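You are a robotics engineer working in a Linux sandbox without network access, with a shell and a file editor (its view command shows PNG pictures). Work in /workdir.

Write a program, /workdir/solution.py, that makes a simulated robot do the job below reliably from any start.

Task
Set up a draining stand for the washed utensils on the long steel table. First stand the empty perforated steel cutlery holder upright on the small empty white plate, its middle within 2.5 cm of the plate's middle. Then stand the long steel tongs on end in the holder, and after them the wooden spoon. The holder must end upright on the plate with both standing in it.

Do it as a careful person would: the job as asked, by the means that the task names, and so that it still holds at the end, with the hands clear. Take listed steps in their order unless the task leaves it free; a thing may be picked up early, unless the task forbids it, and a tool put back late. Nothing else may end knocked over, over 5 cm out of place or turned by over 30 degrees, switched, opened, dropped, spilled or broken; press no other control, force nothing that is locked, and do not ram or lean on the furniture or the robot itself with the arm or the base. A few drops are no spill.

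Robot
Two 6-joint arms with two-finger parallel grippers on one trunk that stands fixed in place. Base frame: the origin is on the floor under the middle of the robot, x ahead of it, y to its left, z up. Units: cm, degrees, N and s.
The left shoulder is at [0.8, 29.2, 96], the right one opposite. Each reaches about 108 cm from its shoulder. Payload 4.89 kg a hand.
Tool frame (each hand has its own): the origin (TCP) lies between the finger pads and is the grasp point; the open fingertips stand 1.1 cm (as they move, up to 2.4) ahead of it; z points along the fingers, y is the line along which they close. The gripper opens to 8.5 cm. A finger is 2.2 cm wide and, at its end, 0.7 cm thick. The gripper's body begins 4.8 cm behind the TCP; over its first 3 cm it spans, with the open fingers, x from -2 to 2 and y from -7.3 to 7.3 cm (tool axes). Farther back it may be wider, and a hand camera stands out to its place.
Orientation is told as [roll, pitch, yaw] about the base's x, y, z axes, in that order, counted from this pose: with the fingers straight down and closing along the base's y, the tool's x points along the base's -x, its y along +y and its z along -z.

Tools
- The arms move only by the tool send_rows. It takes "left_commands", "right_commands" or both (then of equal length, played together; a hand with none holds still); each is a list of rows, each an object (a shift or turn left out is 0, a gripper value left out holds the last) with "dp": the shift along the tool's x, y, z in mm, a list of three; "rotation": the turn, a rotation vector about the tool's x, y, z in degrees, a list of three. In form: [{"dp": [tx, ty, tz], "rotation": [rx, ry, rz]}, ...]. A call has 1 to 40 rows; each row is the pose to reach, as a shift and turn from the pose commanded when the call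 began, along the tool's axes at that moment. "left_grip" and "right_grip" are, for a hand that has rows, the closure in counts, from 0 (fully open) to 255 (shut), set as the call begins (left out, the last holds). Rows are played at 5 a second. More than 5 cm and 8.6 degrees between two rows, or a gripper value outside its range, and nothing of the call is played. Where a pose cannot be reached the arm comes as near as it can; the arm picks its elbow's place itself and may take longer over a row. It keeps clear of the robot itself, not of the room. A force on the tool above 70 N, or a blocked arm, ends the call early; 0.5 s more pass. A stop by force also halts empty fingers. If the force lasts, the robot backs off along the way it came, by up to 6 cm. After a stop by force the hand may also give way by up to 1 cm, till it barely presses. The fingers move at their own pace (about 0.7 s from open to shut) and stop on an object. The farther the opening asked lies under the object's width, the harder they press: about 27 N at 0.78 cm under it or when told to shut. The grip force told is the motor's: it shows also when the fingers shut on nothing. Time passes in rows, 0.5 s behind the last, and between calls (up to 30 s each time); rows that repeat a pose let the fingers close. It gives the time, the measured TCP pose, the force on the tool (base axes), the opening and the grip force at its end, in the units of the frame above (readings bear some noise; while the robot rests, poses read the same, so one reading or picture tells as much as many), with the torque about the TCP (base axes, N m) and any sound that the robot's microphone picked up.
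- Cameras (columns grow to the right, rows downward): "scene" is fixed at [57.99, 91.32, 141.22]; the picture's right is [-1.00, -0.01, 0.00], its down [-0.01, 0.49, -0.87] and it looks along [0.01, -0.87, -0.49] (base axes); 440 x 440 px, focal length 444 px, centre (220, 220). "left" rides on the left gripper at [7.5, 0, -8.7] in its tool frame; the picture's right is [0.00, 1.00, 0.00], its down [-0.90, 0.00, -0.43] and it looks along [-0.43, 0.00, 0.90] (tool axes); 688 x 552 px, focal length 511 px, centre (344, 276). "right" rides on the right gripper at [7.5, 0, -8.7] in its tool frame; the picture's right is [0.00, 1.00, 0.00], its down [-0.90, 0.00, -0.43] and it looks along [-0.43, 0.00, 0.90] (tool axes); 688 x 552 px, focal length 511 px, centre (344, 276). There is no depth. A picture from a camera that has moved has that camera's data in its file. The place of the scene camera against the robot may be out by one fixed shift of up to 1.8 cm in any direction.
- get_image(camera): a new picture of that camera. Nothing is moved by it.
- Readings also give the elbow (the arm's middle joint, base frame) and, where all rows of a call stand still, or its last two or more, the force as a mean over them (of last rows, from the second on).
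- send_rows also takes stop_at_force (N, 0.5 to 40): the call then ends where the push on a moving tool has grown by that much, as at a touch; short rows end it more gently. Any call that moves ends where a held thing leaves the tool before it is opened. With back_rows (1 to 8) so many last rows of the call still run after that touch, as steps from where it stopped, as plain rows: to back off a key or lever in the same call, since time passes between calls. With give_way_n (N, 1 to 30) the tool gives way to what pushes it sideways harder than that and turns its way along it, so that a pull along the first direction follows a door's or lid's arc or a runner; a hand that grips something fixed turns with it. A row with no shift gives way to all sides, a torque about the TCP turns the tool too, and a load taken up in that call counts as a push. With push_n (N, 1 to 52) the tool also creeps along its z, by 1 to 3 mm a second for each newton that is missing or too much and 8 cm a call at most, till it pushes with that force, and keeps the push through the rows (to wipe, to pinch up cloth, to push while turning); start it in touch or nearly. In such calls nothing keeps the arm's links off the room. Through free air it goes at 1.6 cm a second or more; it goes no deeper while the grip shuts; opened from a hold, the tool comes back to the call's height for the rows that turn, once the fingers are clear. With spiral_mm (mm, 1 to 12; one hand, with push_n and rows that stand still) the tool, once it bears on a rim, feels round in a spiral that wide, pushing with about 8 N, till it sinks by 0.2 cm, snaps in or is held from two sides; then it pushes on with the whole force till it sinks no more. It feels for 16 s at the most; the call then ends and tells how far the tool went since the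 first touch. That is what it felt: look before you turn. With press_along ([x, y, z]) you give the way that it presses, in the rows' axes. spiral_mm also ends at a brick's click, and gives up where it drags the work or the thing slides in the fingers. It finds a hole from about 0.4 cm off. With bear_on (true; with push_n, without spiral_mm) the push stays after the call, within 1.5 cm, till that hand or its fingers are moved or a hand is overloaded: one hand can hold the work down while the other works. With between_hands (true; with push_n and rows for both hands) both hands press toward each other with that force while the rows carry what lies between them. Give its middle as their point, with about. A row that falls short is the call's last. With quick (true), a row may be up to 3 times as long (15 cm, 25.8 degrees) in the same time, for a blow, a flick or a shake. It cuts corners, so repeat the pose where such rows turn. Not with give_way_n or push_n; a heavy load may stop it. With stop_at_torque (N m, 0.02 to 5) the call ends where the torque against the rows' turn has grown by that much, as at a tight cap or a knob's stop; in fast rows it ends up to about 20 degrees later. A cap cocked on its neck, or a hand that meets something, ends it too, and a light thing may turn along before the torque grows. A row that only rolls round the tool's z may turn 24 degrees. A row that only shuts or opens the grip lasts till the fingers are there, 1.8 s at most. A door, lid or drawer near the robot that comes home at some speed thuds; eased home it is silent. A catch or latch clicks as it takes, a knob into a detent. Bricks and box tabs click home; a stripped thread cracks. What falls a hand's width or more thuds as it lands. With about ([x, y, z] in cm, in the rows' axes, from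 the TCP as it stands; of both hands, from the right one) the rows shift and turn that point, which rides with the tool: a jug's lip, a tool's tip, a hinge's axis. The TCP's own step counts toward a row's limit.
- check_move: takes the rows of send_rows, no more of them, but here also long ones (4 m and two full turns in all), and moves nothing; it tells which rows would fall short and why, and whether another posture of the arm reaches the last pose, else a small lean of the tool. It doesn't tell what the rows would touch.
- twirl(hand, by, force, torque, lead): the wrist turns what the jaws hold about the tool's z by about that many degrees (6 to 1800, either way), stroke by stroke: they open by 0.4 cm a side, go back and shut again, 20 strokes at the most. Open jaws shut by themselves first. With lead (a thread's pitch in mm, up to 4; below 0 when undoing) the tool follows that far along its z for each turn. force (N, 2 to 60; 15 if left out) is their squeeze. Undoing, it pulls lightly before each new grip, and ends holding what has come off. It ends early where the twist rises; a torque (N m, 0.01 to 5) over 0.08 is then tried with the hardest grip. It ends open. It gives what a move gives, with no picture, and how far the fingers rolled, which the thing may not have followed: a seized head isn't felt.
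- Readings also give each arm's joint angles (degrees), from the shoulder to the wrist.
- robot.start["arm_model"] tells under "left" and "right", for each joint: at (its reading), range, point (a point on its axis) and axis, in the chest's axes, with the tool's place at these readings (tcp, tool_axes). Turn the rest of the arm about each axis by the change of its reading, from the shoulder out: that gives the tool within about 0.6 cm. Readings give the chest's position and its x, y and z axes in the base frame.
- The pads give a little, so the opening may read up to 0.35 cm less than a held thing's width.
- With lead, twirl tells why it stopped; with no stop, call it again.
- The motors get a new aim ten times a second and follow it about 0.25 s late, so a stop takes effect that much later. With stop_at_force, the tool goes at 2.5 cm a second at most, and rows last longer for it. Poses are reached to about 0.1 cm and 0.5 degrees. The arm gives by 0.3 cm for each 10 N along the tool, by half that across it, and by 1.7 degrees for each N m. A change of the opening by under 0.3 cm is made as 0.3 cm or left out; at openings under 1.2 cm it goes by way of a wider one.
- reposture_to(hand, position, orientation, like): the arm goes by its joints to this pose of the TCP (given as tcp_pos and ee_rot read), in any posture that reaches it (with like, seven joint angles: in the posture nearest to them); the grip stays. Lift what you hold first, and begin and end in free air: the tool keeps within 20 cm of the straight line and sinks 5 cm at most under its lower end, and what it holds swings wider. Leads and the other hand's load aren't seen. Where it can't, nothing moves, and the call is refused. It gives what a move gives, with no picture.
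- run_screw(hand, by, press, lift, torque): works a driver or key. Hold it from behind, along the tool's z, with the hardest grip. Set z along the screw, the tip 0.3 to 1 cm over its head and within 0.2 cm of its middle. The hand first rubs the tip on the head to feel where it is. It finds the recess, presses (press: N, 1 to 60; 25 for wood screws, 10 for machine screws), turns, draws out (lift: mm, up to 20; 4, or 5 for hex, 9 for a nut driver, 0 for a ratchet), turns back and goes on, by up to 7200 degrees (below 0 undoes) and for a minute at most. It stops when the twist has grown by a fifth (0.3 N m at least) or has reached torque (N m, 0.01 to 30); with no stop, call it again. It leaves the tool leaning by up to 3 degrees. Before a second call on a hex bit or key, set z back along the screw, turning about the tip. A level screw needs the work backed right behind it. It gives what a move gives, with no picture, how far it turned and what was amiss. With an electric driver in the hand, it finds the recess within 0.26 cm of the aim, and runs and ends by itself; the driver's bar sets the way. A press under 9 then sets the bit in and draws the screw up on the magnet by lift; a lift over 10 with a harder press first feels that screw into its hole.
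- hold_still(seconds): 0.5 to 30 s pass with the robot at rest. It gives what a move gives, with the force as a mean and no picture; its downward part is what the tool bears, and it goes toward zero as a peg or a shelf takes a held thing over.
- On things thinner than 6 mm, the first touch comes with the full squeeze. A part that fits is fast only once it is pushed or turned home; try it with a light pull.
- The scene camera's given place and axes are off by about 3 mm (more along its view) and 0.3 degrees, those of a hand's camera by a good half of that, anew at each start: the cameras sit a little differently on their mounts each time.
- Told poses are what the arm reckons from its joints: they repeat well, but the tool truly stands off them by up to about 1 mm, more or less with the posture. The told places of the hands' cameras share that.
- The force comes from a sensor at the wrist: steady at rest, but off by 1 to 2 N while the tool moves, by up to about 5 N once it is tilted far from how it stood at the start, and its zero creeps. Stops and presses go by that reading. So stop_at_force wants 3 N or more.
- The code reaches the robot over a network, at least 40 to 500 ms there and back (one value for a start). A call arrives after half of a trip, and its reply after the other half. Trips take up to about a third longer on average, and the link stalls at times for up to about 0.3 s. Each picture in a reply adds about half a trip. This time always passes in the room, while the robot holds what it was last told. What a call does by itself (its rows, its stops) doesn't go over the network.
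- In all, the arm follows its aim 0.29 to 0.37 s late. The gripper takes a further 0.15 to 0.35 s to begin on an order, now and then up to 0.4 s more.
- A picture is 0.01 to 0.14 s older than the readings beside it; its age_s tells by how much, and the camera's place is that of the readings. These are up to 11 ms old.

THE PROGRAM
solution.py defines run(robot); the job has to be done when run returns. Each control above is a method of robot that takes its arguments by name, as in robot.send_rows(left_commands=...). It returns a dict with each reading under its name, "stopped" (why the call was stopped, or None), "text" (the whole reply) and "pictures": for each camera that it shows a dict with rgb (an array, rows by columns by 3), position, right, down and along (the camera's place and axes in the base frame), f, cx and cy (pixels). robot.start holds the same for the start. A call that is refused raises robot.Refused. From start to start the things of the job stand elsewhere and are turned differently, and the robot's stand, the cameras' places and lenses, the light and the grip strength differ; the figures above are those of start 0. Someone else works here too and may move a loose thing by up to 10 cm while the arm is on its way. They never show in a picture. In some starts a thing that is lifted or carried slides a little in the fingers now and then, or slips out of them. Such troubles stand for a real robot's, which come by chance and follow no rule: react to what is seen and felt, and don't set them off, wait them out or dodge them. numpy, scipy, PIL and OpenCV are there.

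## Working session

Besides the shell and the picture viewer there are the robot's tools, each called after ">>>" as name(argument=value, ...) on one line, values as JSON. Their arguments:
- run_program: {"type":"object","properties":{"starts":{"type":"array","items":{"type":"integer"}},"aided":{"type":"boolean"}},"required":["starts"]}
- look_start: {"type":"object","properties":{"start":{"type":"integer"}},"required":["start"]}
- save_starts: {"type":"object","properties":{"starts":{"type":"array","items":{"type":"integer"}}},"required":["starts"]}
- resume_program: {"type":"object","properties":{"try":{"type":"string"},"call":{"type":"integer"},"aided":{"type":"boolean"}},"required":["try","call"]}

Start 0 reads:
time: 0.0
left_tcp_pos: [35.56, 15.49, 130.35]
left_ee_rot: [0.0, 0.0, -0.1]
left_contact_force: [0.0, 0.0, 0.0]
left_torque: [0.0, 0.0, 0.0]
left_gripper_width: 8.52
left_finger_force: 0.1
left_joint angles: [22.2, -10.9, 0.0, 75.5, 64.5, 90.0, 22.1]
left_elbow: [-1.73, 44.38, 137.7]
right_tcp_pos: [42.89, -20.19, 123.64]
right_ee_rot: [0.0, 0.0, 0.0]
right_contact_force: [0.0, 0.0, 0.0]
right_torque: [0.0, 0.0, 0.0]
right_gripper_width: 8.52
right_finger_force: 0.1
right_joint angles: [12.4, -9.8, 0.0, 85.0, 75.3, 90.0, 12.4]
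right_elbow: [-1.2, -42.9, 137.88]
chest position: [-0.01, -0.0, 96.02]
chest axes: [[1.0, -0.0002, 0.0], [0.0002, 1.0, 0.0], [0.0, 0.0, 1.0]]
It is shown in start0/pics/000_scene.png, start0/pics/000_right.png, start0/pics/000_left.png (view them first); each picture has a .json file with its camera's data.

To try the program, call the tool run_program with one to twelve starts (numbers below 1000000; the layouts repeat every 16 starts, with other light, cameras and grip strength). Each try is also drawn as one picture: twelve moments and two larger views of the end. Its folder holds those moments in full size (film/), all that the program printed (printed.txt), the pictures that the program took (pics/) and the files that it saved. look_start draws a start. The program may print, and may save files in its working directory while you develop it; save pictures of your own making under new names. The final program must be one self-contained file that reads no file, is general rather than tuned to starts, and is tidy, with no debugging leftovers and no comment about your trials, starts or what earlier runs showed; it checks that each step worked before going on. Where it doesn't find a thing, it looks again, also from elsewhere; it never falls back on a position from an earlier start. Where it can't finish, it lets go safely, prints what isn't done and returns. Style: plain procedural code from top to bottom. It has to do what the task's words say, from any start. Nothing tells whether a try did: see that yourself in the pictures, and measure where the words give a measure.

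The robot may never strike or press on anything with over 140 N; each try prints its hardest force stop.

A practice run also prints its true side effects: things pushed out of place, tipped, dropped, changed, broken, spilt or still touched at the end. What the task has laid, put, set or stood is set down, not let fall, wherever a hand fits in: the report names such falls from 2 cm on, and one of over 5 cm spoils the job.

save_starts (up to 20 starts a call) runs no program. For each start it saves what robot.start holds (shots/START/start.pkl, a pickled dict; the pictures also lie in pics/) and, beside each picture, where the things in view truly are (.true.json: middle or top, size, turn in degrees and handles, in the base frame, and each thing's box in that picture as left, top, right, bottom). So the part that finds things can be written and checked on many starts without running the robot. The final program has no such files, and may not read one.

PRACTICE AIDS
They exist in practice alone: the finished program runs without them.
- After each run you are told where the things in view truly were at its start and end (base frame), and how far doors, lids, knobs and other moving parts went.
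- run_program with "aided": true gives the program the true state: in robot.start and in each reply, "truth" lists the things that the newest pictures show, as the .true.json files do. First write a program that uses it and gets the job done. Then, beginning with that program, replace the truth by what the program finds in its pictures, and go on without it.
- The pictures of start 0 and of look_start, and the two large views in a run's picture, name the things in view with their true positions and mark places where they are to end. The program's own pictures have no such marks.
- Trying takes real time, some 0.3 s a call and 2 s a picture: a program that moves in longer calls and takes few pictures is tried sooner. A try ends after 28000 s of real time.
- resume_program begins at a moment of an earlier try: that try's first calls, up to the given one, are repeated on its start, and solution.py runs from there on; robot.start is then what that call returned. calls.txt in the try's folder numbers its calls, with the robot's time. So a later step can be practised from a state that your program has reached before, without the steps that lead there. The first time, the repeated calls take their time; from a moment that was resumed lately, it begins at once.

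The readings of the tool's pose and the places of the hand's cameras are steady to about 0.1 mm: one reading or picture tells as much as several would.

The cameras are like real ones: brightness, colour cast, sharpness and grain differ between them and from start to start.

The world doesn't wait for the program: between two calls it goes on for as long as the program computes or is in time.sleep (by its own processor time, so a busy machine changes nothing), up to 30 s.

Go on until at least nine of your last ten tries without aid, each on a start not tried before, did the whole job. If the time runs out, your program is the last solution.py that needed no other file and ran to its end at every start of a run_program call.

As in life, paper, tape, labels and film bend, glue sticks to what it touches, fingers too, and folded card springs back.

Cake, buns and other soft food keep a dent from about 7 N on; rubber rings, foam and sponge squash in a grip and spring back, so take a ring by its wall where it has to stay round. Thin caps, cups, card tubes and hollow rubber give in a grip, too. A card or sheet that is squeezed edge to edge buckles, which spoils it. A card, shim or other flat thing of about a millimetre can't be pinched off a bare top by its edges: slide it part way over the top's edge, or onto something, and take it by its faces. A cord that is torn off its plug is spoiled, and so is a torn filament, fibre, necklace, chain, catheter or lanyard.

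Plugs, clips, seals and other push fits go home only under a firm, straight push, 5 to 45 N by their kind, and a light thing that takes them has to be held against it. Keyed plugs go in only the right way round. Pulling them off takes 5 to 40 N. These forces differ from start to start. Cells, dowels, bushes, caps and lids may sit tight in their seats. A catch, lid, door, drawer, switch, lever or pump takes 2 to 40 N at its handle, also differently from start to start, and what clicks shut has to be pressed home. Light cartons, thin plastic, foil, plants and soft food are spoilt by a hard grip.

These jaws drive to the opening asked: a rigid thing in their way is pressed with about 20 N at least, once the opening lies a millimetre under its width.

```bash
cd /workdir; ls -laR . | head -50; cat start0/pics/*.json; nproc; free -g; python3 -c "import cv2, scipy, numpy; print(cv2.__version__, scipy.__version__, numpy.__version__)"; pip list 2>/dev/null
```

```text
.:
total 16
drwxr-xr-x  4 agent agent 4096 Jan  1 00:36 .
drwxr-xr-x 22 root  root  4096 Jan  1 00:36 ..
drwxr-xr-x  2 agent agent 4096 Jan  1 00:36 pics
drwxr-xr-x  3 agent agent 4096 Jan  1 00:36 start0

./pics:
total 8
drwxr-xr-x 2 agent agent 4096 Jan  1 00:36 .
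drwxr-xr-x 4 agent agent 4096 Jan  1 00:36 ..

./start0:
total 12
drwxr-xr-x 3 agent agent 4096 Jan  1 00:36 .
drwxr-xr-x 4 agent agent 4096 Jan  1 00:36 ..
drwxr-xr-x 2 agent agent 4096 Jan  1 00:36 pics

./start0/pics:
total 1316
drwxr-xr-x 2 agent agent   4096 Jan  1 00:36 .
drwxr-xr-x 3 agent agent   4096 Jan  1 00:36 ..
-rw-r--r-- 1 agent agent    192 Jan  1  1970 000_left.json
-rw-r--r-- 1 agent agent 513597 Jan  1  1970 000_left.png
-rw-r--r-- 1 agent agent    194 Jan  1  1970 000_right.json
-rw-r--r-- 1 agent agent 499550 Jan  1  1970 000_right.png
-rw-r--r-- 1 agent agent    196 Jan  1  1970 000_scene.json
-rw-r--r-- 1 agent agent 307299 Jan  1  1970 000_scene.png
{"position": [28.06, 15.5, 139.04], "right": [0.0007, 1.0, 0.0007], "down": [0.9032, -0.0009, 0.4292], "along": [0.4292, 0.0004, -0.9032], "f": 511.2, "cx": 344.0, "cy": 276.0, "age_s": 0.044}{"position": [35.42, -20.17, 132.37], "right": [-0.0004, 1.0, 0.0003], "down": [0.9028, 0.0002, 0.4301], "along": [0.4301, 0.0005, -0.9028], "f": 511.2, "cx": 344.0, "cy": 276.0, "age_s": 0.053}{"position": [57.99, 91.32, 141.22], "right": [-0.9999, -0.0123, 0.0], "down": [-0.006, 0.4908, -0.8712], "along": [0.0107, -0.8712, -0.4909], "f": 443.5, "cx": 220.0, "cy": 220.0, "age_s": 0.038}2
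               total        used        free      shared  buff/cache   available
Mem:               3           0           3           0           0           3
Swap:              0           0           0
4.12.0 1.16.1 2.3.5
```

View /workdir/start0/pics/000_scene.png

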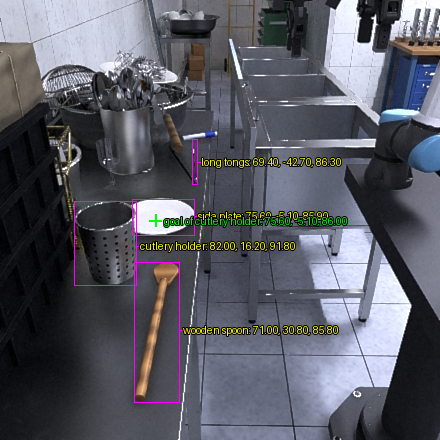

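View /workdir/start0/pics/000_right.png

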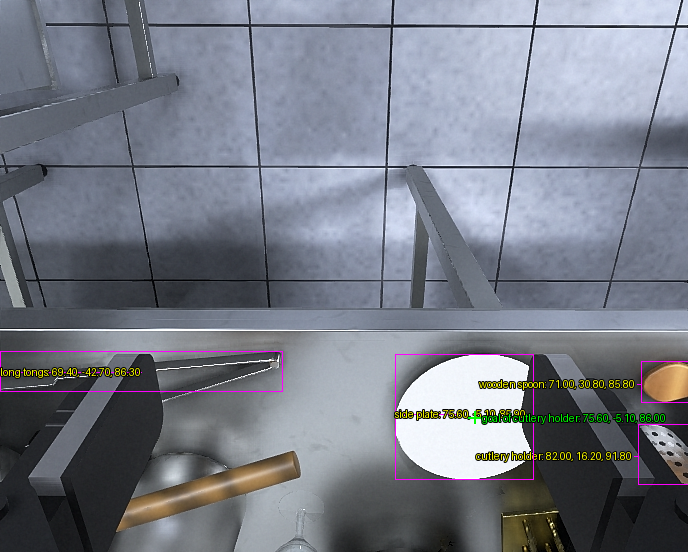

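View /workdir/start0/pics/000_left.png

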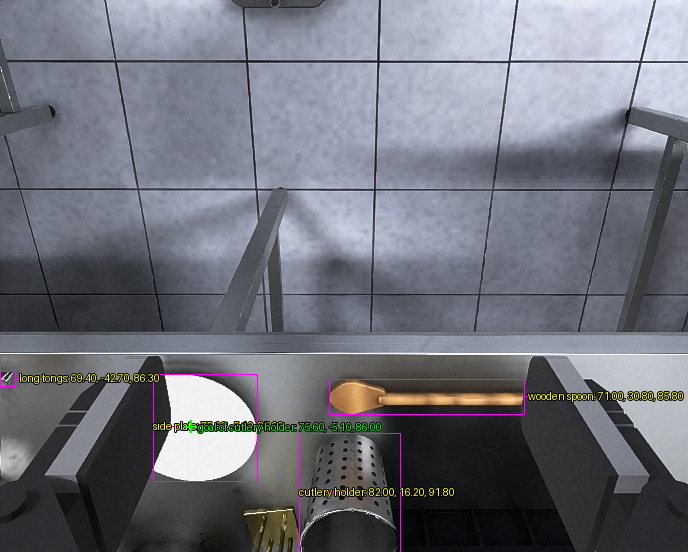

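>>> save_starts(starts=[0,1,2,3,4,5,6,7,8,9,10,11,12,13,14,15])

```text
shots/0: start.pkl, pics/000_scene.true.json, pics/000_right.true.json, pics/000_left.true.json
shots/1: start.pkl, pics/000_scene.true.json, pics/000_right.true.json, pics/000_left.true.json
shots/2: start.pkl, pics/000_scene.true.json, pics/000_right.true.json, pics/000_left.true.json
shots/3: start.pkl, pics/000_scene.true.json, pics/000_right.true.json, pics/000_left.true.json
shots/4: start.pkl, pics/000_scene.true.json, pics/000_right.true.json, pics/000_left.true.json
shots/5: start.pkl, pics/000_scene.true.json, pics/000_right.true.json, pics/000_left.true.json
shots/6: start.pkl, pics/000_scene.true.json, pics/000_right.true.json, pics/000_left.true.json
shots/7: start.pkl, pics/000_scene.true.json, pics/000_right.true.json, pics/000_left.true.json
shots/8: start.pkl, pics/000_scene.true.json, pics/000_right.true.json, pics/000_left.true.json
shots/9: start.pkl, pics/000_scene.true.json, pics/000_right.true.json, pics/000_left.true.json
shots/10: start.pkl, pics/000_scene.true.json, pics/000_right.true.json, pics/000_left.true.json
shots/11: start.pkl, pics/000_scene.true.json, pics/000_right.true.json, pics/000_left.true.json
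shots/12: start.pkl, pics/000_scene.true.json, pics/000_right.true.json, pics/000_left.true.json
shots/13: start.pkl, pics/000_scene.true.json, pics/000_right.true.json, pics/000_left.true.json
shots/14: start.pkl, pics/000_scene.true.json, pics/000_right.true.json, pics/000_left.true.json
shots/15: start.pkl, pics/000_scene.true.json, pics/000_right.true.json, pics/000_left.true.json
```

```bash
cd /workdir; ls shots/0 shots/0/pics; cat shots/0/pics/*.true.json; python3 -c "
import pickle
s=pickle.load(open('shots/0/start.pkl','rb'))
for k,v in s.items():
    if k=='pictures': print({a:{b:(c if b!='rgb' else c.shape) for b,c in p.items()} for a,p in v.items()})
    else: print(k,repr(v))
"
```

```text
shots/0:
pics
start.pkl

shots/0/pics:
000_left.json
000_left.png
000_left.true.json
000_right.json
000_right.png
000_right.true.json
000_scene.json
000_scene.png
000_scene.true.json
{"time_s": 0.0, "things": [{"name": "cutlery holder", "centre": [82.0, 16.2, 91.8], "size": [11.0, 10.8, 13.5], "yaw": 72.0, "tilt": 0, "foot_top_z": [85.0, 98.5], "box": [299, 433, 400, 552]}, {"name": "side plate", "centre": [75.6, -5.1, 85.9], "size": [18.0, 17.7, 1.8], "yaw": 14.0, "tilt": 0, "foot_top_z": [85.0, 86.8], "box": [153, 374, 257, 481]}, {"name": "long tongs", "centre": [69.4, -42.7, 86.3], "size": [31.5, 4.9, 2.6], "yaw": -77.0, "tilt": 0, "foot_top_z": [85.0, 87.6], "box": [0, 371, 15, 386]}, {"name": "wooden spoon", "centre": [71.0, 30.8, 85.8], "size": [34.4, 5.3, 1.6], "yaw": -90.0, "tilt": 0, "foot_top_z": [85.0, 86.6], "box": [329, 379, 524, 414]}]}{"time_s": 0.0, "things": [{"name": "cutlery holder", "centre": [82.0, 16.2, 91.8], "size": [11.0, 10.8, 13.5], "yaw": 72.0, "tilt": 0, "foot_top_z": [85.0, 98.5], "box": [638, 424, 688, 484]}, {"name": "side plate", "centre":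 [75.6, -5.1, 85.9], "size": [18.0, 17.7, 1.8], "yaw": 14.0, "tilt": 0, "foot_top_z": [85.0, 86.8], "box": [395, 354, 533, 479]}, {"name": "long tongs", "centre": [69.4, -42.7, 86.3], "size": [31.5, 4.9, 2.6], "yaw": -77.0, "tilt": 0, "foot_top_z": [85.0, 87.6], "box": [0, 351, 282, 391]}, {"name": "wooden spoon", "centre": [71.0, 30.8, 85.8], "size": [34.4, 5.3, 1.6], "yaw": -90.0, "tilt": 0, "foot_top_z": [85.0, 86.6], "box": [641, 361, 688, 402]}]}{"time_s": 0.0, "things": [{"name": "cutlery holder", "centre": [82.0, 16.2, 91.8], "size": [11.0, 10.8, 13.5], "yaw": 72.0, "tilt": 0, "foot_top_z": [85.0, 98.5], "box": [74, 201, 136, 285]}, {"name": "side plate", "centre": [75.6, -5.1, 85.9], "size": [18.0, 17.7, 1.8], "yaw": 14.0, "tilt": 0, "foot_top_z": [85.0, 86.8], "box": [132, 199, 194, 235]}, {"name": "long tongs", "centre": [69.4, -42.7, 86.3], "size": [31.5, 4.9, 2.6], "yaw": -77.0, "tilt": 0, "foot_top_z": [85.0, 87.6], "box": [192, 139, 197, 184]}, {"name": "wooden spoon", "centre": [71.0, 30.8, 85.8], "size": [34.4, 5.3, 1.6], "yaw": -90.0, "tilt": 0, "foot_top_z": [85.0, 86.6], "box": [134, 262, 179, 402]}]}stopped None
text 'time: 0.0\nleft_tcp_pos: [35.56, 15.49, 130.35]\nleft_ee_rot: [0.0, 0.0, -0.1]\nleft_contact_force: [0.0, 0.0, 0.0]\nleft_torque: [0.0, 0.0, 0.0]\nleft_gripper_width: 8.52\nleft_finger_force: 0.1\nleft_joint angles: [22.2, -10.9, 0.0, 75.5, 64.5, 90.0, 22.1]\nleft_elbow: [-1.73, 44.38, 137.7]\nright_tcp_pos: [42.89, -20.19, 123.64]\nright_ee_rot: [0.0, 0.0, 0.0]\nright_contact_force: [0.0, 0.0, 0.0]\nright_torque: [0.0, 0.0, 0.0]\nright_gripper_width: 8.52\nright_finger_force: 0.1\nright_joint angles: [12.4, -9.8, 0.0, 85.0, 75.3, 90.0, 12.4]\nright_elbow: [-1.2, -42.9, 137.88]\nchest position: [-0.01, -0.0, 96.02]\nchest axes: [[1.0, -0.0002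, 0.0], [0.0002, 1.0, 0.0], [0.0, 0.0, 1.0]]'
time 0.0
left_tcp_pos [35.56, 15.49, 130.35]
left_ee_rot [0.0, 0.0, -0.1]
left_contact_force [0.0, 0.0, 0.0]
left_torque [0.0, 0.0, 0.0]
left_gripper_width 8.52
left_finger_force 0.1
left_joint angles [22.2, -10.9, 0.0, 75.5, 64.5, 90.0, 22.1]
left_elbow [-1.73, 44.38, 137.7]
right_tcp_pos [42.89, -20.19, 123.64]
right_ee_rot [0.0, 0.0, 0.0]
right_contact_force [0.0, 0.0, 0.0]
right_torque [0.0, 0.0, 0.0]
right_gripper_width 8.52
right_finger_force 0.1
right_joint angles [12.4, -9.8, 0.0, 85.0, 75.3, 90.0, 12.4]
right_elbow [-1.2, -42.9, 137.88]
chest position [-0.01, -0.0, 96.02]
chest axes [[1.0, -0.0002, 0.0], [0.0002, 1.0, 0.0], [0.0, 0.0, 1.0]]
{'scene': {'position': array([ 57.99,  91.32, 141.22]), 'right': array([-0.9999, -0.0123,  0.    ]), 'down': array([-0.006 ,  0.4908, -0.8712]), 'along': array([ 0.0107, -0.8712, -0.4909]), 'f': 443.5, 'cx': 220.0, 'cy': 220.0, 'age_s': 0.038, 'rgb': (440, 440, 3)}, 'right': {'position': array([ 35.42, -20.17, 132.37]), 'right': array([-4.e-04,  1.e+00,  3.e-04]), 'down': array([9.028e-01, 2.000e-04, 4.301e-01]), 'along': array([ 4.301e-01,  5.000e-04, -9.028e-01]), 'f': 511.2, 'cx': 344.0, 'cy': 276.0, 'age_s': 0.053, 'rgb': (552, 688, 3)}, 'left': {'position': array([ 28.06,  15.5 , 139.04]), 'right': array([7.e-04, 1.e+00, 7.e-04]), 'down': array([ 9.032e-01, -9.000e-04,  4.292e-01]), 'along': array([ 4.292e-01,  4.000e-04, -9.032e-01]), 'f': 511.2, 'cx': 344.0, 'cy': 276.0, 'age_s': 0.044, 'rgb': (552, 688, 3)}}
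arm_model {'left': {'at': [22.16, -10.88, 0.0, 75.46, 64.55, 90.04, 22.1], 'range': [[-170.0, 170.0], [-95.0, 112.0], [0.0, 0.0], [2.0, 164.0], [-66.0, 273.0], [-170.0, 170.0], [-175.0, 175.0]], 'point': [[6.0, 42.0, 0.0], [0.79, 29.22, 0.0], [0.79, 29.22, 0.0], [-1.69, 44.38, 41.74], [31.09, 31.02, 58.56], [26.3, 19.26, 58.56], [35.56, 15.5, 48.56]], 'axis': [[0.0, 0.0, -1.0], [0.3772, 0.9261, 0.0], [0.0, 0.0, 0.0], [0.3772, 0.9261, 0.0], [-0.3772, -0.9261, 0.0], [0.9261, -0.3772, -0.0006], [0.0003, -0.0008, 1.0]], 'slides': [False, False, False, False, False, False, False], 'tcp': [35.56, 15.51, 34.35], 'tool_axes': [[-1.0, 0.0011, 0.0003], [0.0011, 1.0, 0.0008], [-0.0003, 0.0008, -1.0]]}, 'right': {'at': [12.38, -9.76, 0.0, 85.05, 75.29, 89.99, 12.39], 'range': [[-170.0, 170.0], [-95.0, 112.0], [0.0, 0.0], [2.0, 164.0], [-66.0, 273.0], [-170.0, 170.0], [-175.0, 175.0]], 'point': [[6.0, -42.0, 0.0], [3.04, -28.52, 0.0], [3.04, -28.52, 0.0], [-1.18, -42.86, 41.89], [35.85, -34.73, 51.84], [33.13, -22.33, 51.84], [42.89, -20.18, 41.84]], 'axis': [[0.0, 0.0, 1.0], [-0.2144, 0.9767, 0.0], [0.0, 0.0, 0.0], [-0.2144, 0.9767, 0.0], [0.2144, -0.9767, 0.0], [-0.9767, -0.2144, 0.0], [0.0, 0.0001, -1.0]], 'slides': [False, False, False, False, False, False, False], 'tcp': [42.89, -20.18, 27.63], 'tool_axes': [[-1.0, 0.0001, 0.0], [0.0001, 1.0, 0.0001], [0.0, 0.0001, -1.0]]}}
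```

```bash
cd /workdir; mkdir -p dev; cat > dev/overview.py <<'E'
import pickle, json, numpy as np, cv2, sys
ims=[]
for s in range(16):
    st=pickle.load(open(f'shots/{s}/start.pkl','rb'))
    T={}
    for c in ['scene','left','right']:
        for t in json.load(open(f'shots/{s}/pics/000_{c}.true.json'))['things']: T[t['name']]=t
    print(s, 'L',st['left_tcp_pos'],st['left_ee_rot'],'R',st['right_tcp_pos'],st['right_ee_rot'],'chest',st['chest position'],st['chest axes'][0], 'scene',st['pictures']['scene']['position'],st['pictures']['scene']['along'],st['pictures']['scene']['f'],st['pictures']['left']['f'])
    for n in sorted(T):
        t=T[n]; print('    ',n,t['centre'],t['size'],t['yaw'],t['tilt'],t['foot_top_z'])
    ims.append(st['pictures'])
for c,nm in [('scene','s'),('left','l'),('right','r')]:
    a=[cv2.resize(p[c]['rgb'],(440,440) if c=='scene' else (458,368),interpolation=cv2.INTER_AREA) for p in ims]
    g=np.vstack([np.hstack(a[i*4:i*4+4]) for i in range(4)])
    cv2.imwrite(f'dev/ov_{nm}.png',g[...,::-1])
E
python3 dev/overview.py
```

```text
0 L [35.56, 15.49, 130.35] [0.0, 0.0, -0.1] R [42.89, -20.19, 123.64] [0.0, 0.0, 0.0] chest [-0.01, -0.0, 96.02] [1.0, -0.0002, 0.0] scene [ 57.99  91.32 141.22] [ 0.0107 -0.8712 -0.4909] 443.5 511.2
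     cutlery holder [82.0, 16.2, 91.8] [11.0, 10.8, 13.5] 72.0 0 [85.0, 98.5]
     long tongs [69.4, -42.7, 86.3] [31.5, 4.9, 2.6] -77.0 0 [85.0, 87.6]
     side plate [75.6, -5.1, 85.9] [18.0, 17.7, 1.8] 14.0 0 [85.0, 86.8]
     wooden spoon [71.0, 30.8, 85.8] [34.4, 5.3, 1.6] -90.0 0 [85.0, 86.6]
1 L [44.07, 17.51, 122.23] [0.0, 0.0, 0.0] R [36.24, -13.96, 127.13] [0.1, 0.0, -0.1] chest [-0.0, 0.02, 96.0] [1.0, 0.0, 0.0] scene [  46.02 -102.85  134.66] [ 0.2882  0.8847 -0.3663] 486.9 511.2
     cutlery holder [87.5, 19.7, 91.8] [11.0, 10.8, 13.5] 87.0 0 [85.0, 98.5]
     long tongs [74.4, -42.7, 86.3] [31.5, 4.9, 2.6] -77.0 0 [85.0, 87.6]
     side plate [81.6, -0.3, 85.9] [18.0, 17.7, 1.8] 75.0 0 [85.0, 86.8]
     wooden spoon [76.0, 30.8, 85.8] [34.4, 5.3, 1.6] -90.0 0 [85.0, 86.6]
2 L [51.08, 23.13, 121.86] [0.0, 0.0, 0.0] R [43.61, -18.66, 125.68] [0.0, 0.0, 0.0] chest [-0.01, 0.02, 96.01] [1.0, -0.0002, 0.0] scene [  8.71 -86.67 126.4 ] [ 0.6721  0.7036 -0.2307] 422.8 511.2
     cutlery holder [87.0, 11.0, 91.8] [11.0, 10.8, 13.5] -90.0 0 [85.0, 98.5]
     long tongs [74.4, -42.7, 86.3] [31.5, 4.9, 2.6] -77.0 0 [85.0, 87.6]
     side plate [80.5, -15.3, 85.9] [18.0, 17.7, 1.8] -84.0 0 [85.0, 86.8]
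     wooden spoon [81.6, 36.7, 85.8] [34.4, 5.3, 1.6] -85.0 0 [85.0, 86.6]
3 L [36.52, 13.1, 128.6] [-0.1, 0.0, 0.0] R [34.51, -17.82, 130.38] [0.0, 0.0, 0.0] chest [0.01, -0.02, 95.99] [1.0, 0.0, 0.0] scene [ 66.4   79.51 147.71] [-0.1076 -0.832  -0.5442] 418.5 511.2
     cutlery holder [76.6, 12.7, 91.8] [11.0, 10.8, 13.5] 75.0 0 [85.0, 98.5]
     long tongs [64.4, -42.7, 86.3] [31.5, 4.9, 2.6] -77.0 0 [85.0, 87.6]
     side plate [74.0, -10.0, 85.9] [18.0, 17.7, 1.8] -90.0 0 [85.0, 86.8]
     wooden spoon [64.0, 21.8, 85.8] [34.4, 5.3, 1.6] 95.0 0 [85.0, 86.6]
4 L [36.1, 13.96, 128.56] [0.0, -0.1, -0.1] R [44.72, -15.83, 122.71] [0.0, -0.1, 0.0] chest [0.0, -0.0, 96.0] [1.0, 0.0, 0.0] scene [ -8.58 -79.63 128.8 ] [ 0.7536  0.6106 -0.2432] 366.3 511.2
     cutlery holder [83.4, 11.3, 91.8] [11.0, 10.8, 13.5] 4.0 0 [85.0, 98.5]
     long tongs [69.4, -47.7, 86.3] [31.5, 4.9, 2.6] -77.0 0 [85.0, 87.6]
     side plate [80.2, -12.8, 85.9] [18.0, 17.7, 1.8] -82.0 0 [85.0, 86.8]
     wooden spoon [71.0, 25.8, 85.8] [34.4, 5.3, 1.6] -90.0 0 [85.0, 86.6]
5 L [45.46, 13.35, 120.21] [-0.1, 0.0, 0.0] R [43.39, -18.91, 126.99] [0.0, 0.0, 0.1] chest [-0.0, -0.0, 96.01] [1.0, -0.0002, 0.0] scene [ 11.48 -98.69 127.32] [ 0.573   0.7773 -0.2597] 480.7 511.2
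     cutlery holder [71.5, 9.6, 91.8] [11.0, 10.8, 13.5] 18.0 0 [85.0, 98.5]
     long tongs [64.4, -47.7, 86.3] [31.5, 4.9, 2.6] -77.0 0 [85.0, 87.6]
     side plate [71.1, -18.1, 85.9] [18.0, 17.7, 1.8] 79.0 0 [85.0, 86.8]
     wooden spoon [76.9, 43.8, 85.8] [34.4, 5.3, 1.6] -85.0 0 [85.0, 86.6]
6 L [36.55, 13.0, 129.23] [0.0, 0.0, 0.1] R [50.69, -23.98, 119.67] [0.0, 0.0, 0.0] chest [-0.0, -0.01, 96.01] [1.0, -0.0002, 0.0] scene [ 15.45 113.41 146.15] [ 0.3234 -0.874  -0.3626] 604.4 511.2
     cutlery holder [77.0, 6.0, 91.8] [11.0, 10.8, 13.5] -90.0 0 [85.0, 98.5]
     griddle turner [72.2, -49.5, 99.4] [42.0, 6.0, 2.5] -75.0 9 [95.4, 103.3]
     long tongs [64.4, -47.7, 86.3] [31.5, 4.9, 2.6] -77.0 0 [85.0, 87.6]
     serving spoon [84.9, -42.6, 98.3] [28.3, 6.4, 2.1] 75.0 113 [84.8, 111.7]
     side plate [67.1, -19.9, 85.9] [18.0, 17.7, 1.8] -89.0 0 [85.0, 86.8]
     wooden spoon [66.0, 25.8, 85.8] [34.4, 5.3, 1.6] -90.0 0 [85.0, 86.6]
7 L [37.09, 11.48, 125.75] [-0.1, -0.1, 0.0] R [44.69, -15.82, 123.79] [0.0, 0.0, 0.0] chest [0.0, 0.01, 96.01] [1.0, -0.0002, 0.0] scene [  1.93 -82.43 140.59] [ 0.6329  0.6781 -0.3738] 419.6 511.2
     cutlery holder [77.0, 11.0, 91.8] [11.0, 10.8, 13.5] -90.0 0 [85.0, 98.5]
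     long tongs [64.4, -42.7, 86.3] [31.5, 4.9, 2.6] -77.0 0 [85.0, 87.6]
     side plate [70.7, -11.8, 85.9] [18.0, 17.7, 1.8] -86.0 0 [85.0, 86.8]
     wooden spoon [66.0, 30.8, 85.8] [34.4, 5.3, 1.6] -90.0 0 [85.0, 86.6]
8 L [41.74, 22.57, 126.59] [0.0, -0.1, 0.1] R [50.19, -24.93, 120.1] [0.0, 0.0, 0.0] chest [0.0, 0.01, 96.01] [1.0, -0.0002, 0.0] scene [ 27.17  85.19 135.93] [ 0.3903 -0.8303 -0.3978] 479.8 511.2
     cutlery holder [81.3, 16.1, 91.8] [11.0, 10.8, 13.5] 86.0 0 [85.0, 98.5]
     griddle turner [77.2, -44.5, 99.4] [42.0, 6.0, 2.5] -75.0 9 [95.4, 103.3]
     long tongs [69.4, -42.7, 86.3] [31.5, 4.9, 2.6] -77.0 0 [85.0, 87.6]
     serving spoon [88.7, -34.9, 100.4] [28.3, 6.4, 2.1] 99.0 64 [87.0, 113.8]
     side plate [75.8, -13.3, 85.9] [18.0, 17.7, 1.8] -12.0 0 [85.0, 86.8]
     wooden spoon [71.0, 30.8, 85.8] [34.4, 5.3, 1.6] -90.0 0 [85.0, 86.6]
9 L [37.36, 10.57, 125.01] [0.0, 0.0, 0.0] R [47.84, -29.26, 119.72] [0.0, -0.1, 0.0] chest [-0.01, -0.01, 95.99] [1.0, 0.0, 0.0] scene [ 11.77  84.13 129.13] [ 0.5339 -0.7946 -0.2892] 440.4 511.2
     cutlery holder [64.4, 5.2, 91.8] [11.0, 10.8, 13.5] -91.0 0 [85.0, 98.5]
     griddle turner [72.3, -49.5, 99.4] [42.0, 6.0, 2.5] -75.0 9 [95.4, 103.3]
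     long tongs [64.4, -47.7, 86.3] [31.5, 4.9, 2.6] -77.0 0 [85.0, 87.6]
     serving spoon [83.5, -50.7, 100.0] [28.3, 6.4, 2.1] -66.0 83 [85.7, 114.3]
     side plate [69.2, -16.4, 85.9] [18.0, 17.7, 1.8] -49.0 0 [85.0, 86.8]Traceback (most recent call last):
  File "/workdir/dev/overview.py", line 10, in <module>
    t=T[n]; print('    ',n,t['centre'],t['size'],t['yaw'],t['tilt'],t['foot_top_z'])
                                       ~^^^^^^^^
KeyError: 'size'
```

View /workdir/dev/ov_s.png

```text
The path /workdir/dev/ov_s.png does not exist. Please provide a valid path.
```

```bash
cd /workdir; sed -i "s/t=T\[n\]; print.*/t=T[n]; print('    ',{k:v for k,v in t.items() if k!='box'} if 'size' not in t else (n,t['centre'],t['size'],t['yaw'],t['tilt'],t['foot_top_z']))/" dev/overview.py; python3 dev/overview.py | sed -n '50,200p'
```

```text
9 L [37.36, 10.57, 125.01] [0.0, 0.0, 0.0] R [47.84, -29.26, 119.72] [0.0, -0.1, 0.0] chest [-0.01, -0.01, 95.99] [1.0, 0.0, 0.0] scene [ 11.77  84.13 129.13] [ 0.5339 -0.7946 -0.2892] 440.4 511.2
     ('cutlery holder', [64.4, 5.2, 91.8], [11.0, 10.8, 13.5], -91.0, 0, [85.0, 98.5])
     ('griddle turner', [72.3, -49.5, 99.4], [42.0, 6.0, 2.5], -75.0, 9, [95.4, 103.3])
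     ('long tongs', [64.4, -47.7, 86.3], [31.5, 4.9, 2.6], -77.0, 0, [85.0, 87.6])
     ('serving spoon', [83.5, -50.7, 100.0], [28.3, 6.4, 2.1], -66.0, 83, [85.7, 114.3])
     ('side plate', [69.2, -16.4, 85.9], [18.0, 17.7, 1.8], -49.0, 0, [85.0, 86.8])
     {'name': 'tongs arm', 'centre': [69.3, -49.0, 86.0], 'moves': 'turns', 'axis': [-0.01, 0.0, -1.0], 'pivot': [62.8, -32.5, 85.0], 'now': -0.0, 'shut_open': [0.0, 14.0]}
     ('wooden spoon', [75.4, 32.4, 85.8], [34.4, 5.3, 1.6], -102.0, 0, [85.0, 86.6])
10 L [36.29, 13.7, 128.94] [0.0, 0.1, 0.0] R [49.81, -25.7, 120.86] [-0.1, 0.1, 0.0] chest [-0.0, -0.0, 96.01] [1.0, -0.0002, 0.0] scene [  -4.92 -123.86  147.01] [ 0.5238  0.7882 -0.3231] 579.2 511.2
     ('cutlery holder', [82.0, 6.0, 91.8], [11.0, 10.8, 13.5], -90.0, 0, [85.0, 98.5])
     ('griddle turner', [77.2, -49.5, 99.4], [42.0, 6.0, 2.5], -75.0, 9, [95.4, 103.3])
     ('long tongs', [69.4, -47.7, 86.3], [31.5, 4.9, 2.6], -77.0, 0, [85.0, 87.6])
     ('serving spoon', [88.7, -39.9, 100.4], [28.3, 6.4, 2.1], 99.0, 64, [87.0, 113.8])
     ('side plate', [76.0, -13.1, 85.9], [18.0, 17.7, 1.8], -111.0, 0, [85.0, 86.8])
     ('wooden spoon', [69.2, 28.3, 85.8], [34.4, 5.3, 1.6], -98.0, 0, [85.0, 86.6])
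11 L [35.43, 15.56, 129.09] [0.0, -0.1, -0.1] R [36.88, -12.06, 125.24] [0.0, 0.0, 0.0] chest [-0.0, 0.02, 96.02] [1.0, 0.0, 0.0] scene [ 85.64  93.56 147.58] [-0.2668 -0.7956 -0.5439] 442.8 511.2
     ('cutlery holder', [76.8, 8.8, 91.8], [11.0, 10.8, 13.5], 18.0, 0, [85.0, 98.5])
     ('long tongs', [64.4, -42.7, 86.3], [31.5, 4.9, 2.6], -77.0, 0, [85.0, 87.6])
     ('side plate', [69.4, -11.9, 85.9], [18.0, 17.7, 1.8], -119.0, 0, [85.0, 86.8])
     ('wooden spoon', [71.4, 39.9, 85.8], [34.4, 5.3, 1.6], -115.0, 0, [85.0, 86.6])
12 L [41.63, 22.75, 125.54] [0.0, 0.0, 0.0] R [44.92, -15.21, 120.41] [0.0, 0.0, 0.0] chest [0.0, 0.01, 96.01] [1.0, 0.0, 0.0] scene [ 86.88  89.12 138.8 ] [-0.2755 -0.8358 -0.4749] 470.4 511.2
     ('cutlery holder', [82.7, 30.7, 91.8], [11.0, 10.8, 13.5], -87.0, 0, [85.0, 98.5])
     ('long tongs', [69.4, -42.7, 86.3], [31.5, 4.9, 2.6], -77.0, 0, [85.0, 87.6])
     ('side plate', [75.6, -1.2, 85.9], [18.0, 17.7, 1.8], -165.0, 0, [85.0, 86.8])
     ('wooden spoon', [71.0, 30.8, 85.8], [34.4, 5.3, 1.6], -90.0, 0, [85.0, 86.6])
13 L [46.87, 30.66, 124.98] [-0.1, 0.1, 0.0] R [36.24, -13.78, 126.82] [0.2, 0.0, 0.4] chest [0.02, 0.02, 96.02] [1.0, 0.0, 0.0] scene [ 71.05  96.47 145.33] [-0.042  -0.8393 -0.542 ] 455.3 511.2
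     ('cutlery holder', [87.6, 26.3, 91.8], [11.0, 10.8, 13.5], 108.0, 0, [85.0, 98.5])
     ('long tongs', [74.4, -42.7, 86.3], [31.5, 4.9, 2.6], -77.0, 0, [85.0, 87.6])
     ('side plate', [82.6, -3.5, 85.9], [18.0, 17.7, 1.8], -71.0, 0, [85.0, 86.8])
     ('wooden spoon', [74.9, 37.0, 85.8], [34.4, 5.3, 1.6], -93.0, 0, [85.0, 86.6])
14 L [52.18, 20.44, 120.94] [0.0, 0.0, 0.0] R [36.95, -11.88, 125.92] [0.0, 0.0, 0.0] chest [0.02, 0.0, 96.01] [1.0, 0.0, 0.0] scene [ -10.91 -116.92  134.66] [ 0.6063  0.7619 -0.2277] 604.4 511.2
     ('cutlery holder', [82.5, 18.9, 91.8], [11.0, 10.8, 13.5], 12.0, 0, [85.0, 98.5])
     ('long tongs', [69.4, -42.7, 86.3], [31.5, 4.9, 2.6], -77.0, 0, [85.0, 87.6])
     ('side plate', [74.3, -14.7, 85.9], [18.0, 17.7, 1.8], 9.0, 0, [85.0, 86.8])
     ('wooden spoon', [69.1, 19.4, 85.8], [34.4, 5.3, 1.6], -95.0, 0, [85.0, 86.6])
15 L [43.38, 19.19, 122.76] [0.0, 0.0, 0.0] R [36.9, -12.05, 126.22] [0.0, 0.0, 0.0] chest [-0.02, 0.0, 96.0] [1.0, -0.0002, 0.0] scene [-10.58  68.55 134.95] [ 0.7524 -0.5891 -0.2948] 373.6 511.2
     ('cutlery holder', [82.0, 11.0, 91.8], [11.0, 10.8, 13.5], -90.0, 0, [85.0, 98.5])
     ('long tongs', [69.4, -42.7, 86.3], [31.5, 4.9, 2.6], -77.0, 0, [85.0, 87.6])
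     ('side plate', [79.3, -7.8, 85.9], [18.0, 17.7, 1.8], -91.0, 0, [85.0, 86.8])
     ('wooden spoon', [81.3, 36.9, 85.8], [34.4, 5.3, 1.6], -103.0, 0, [85.0, 86.6])
```

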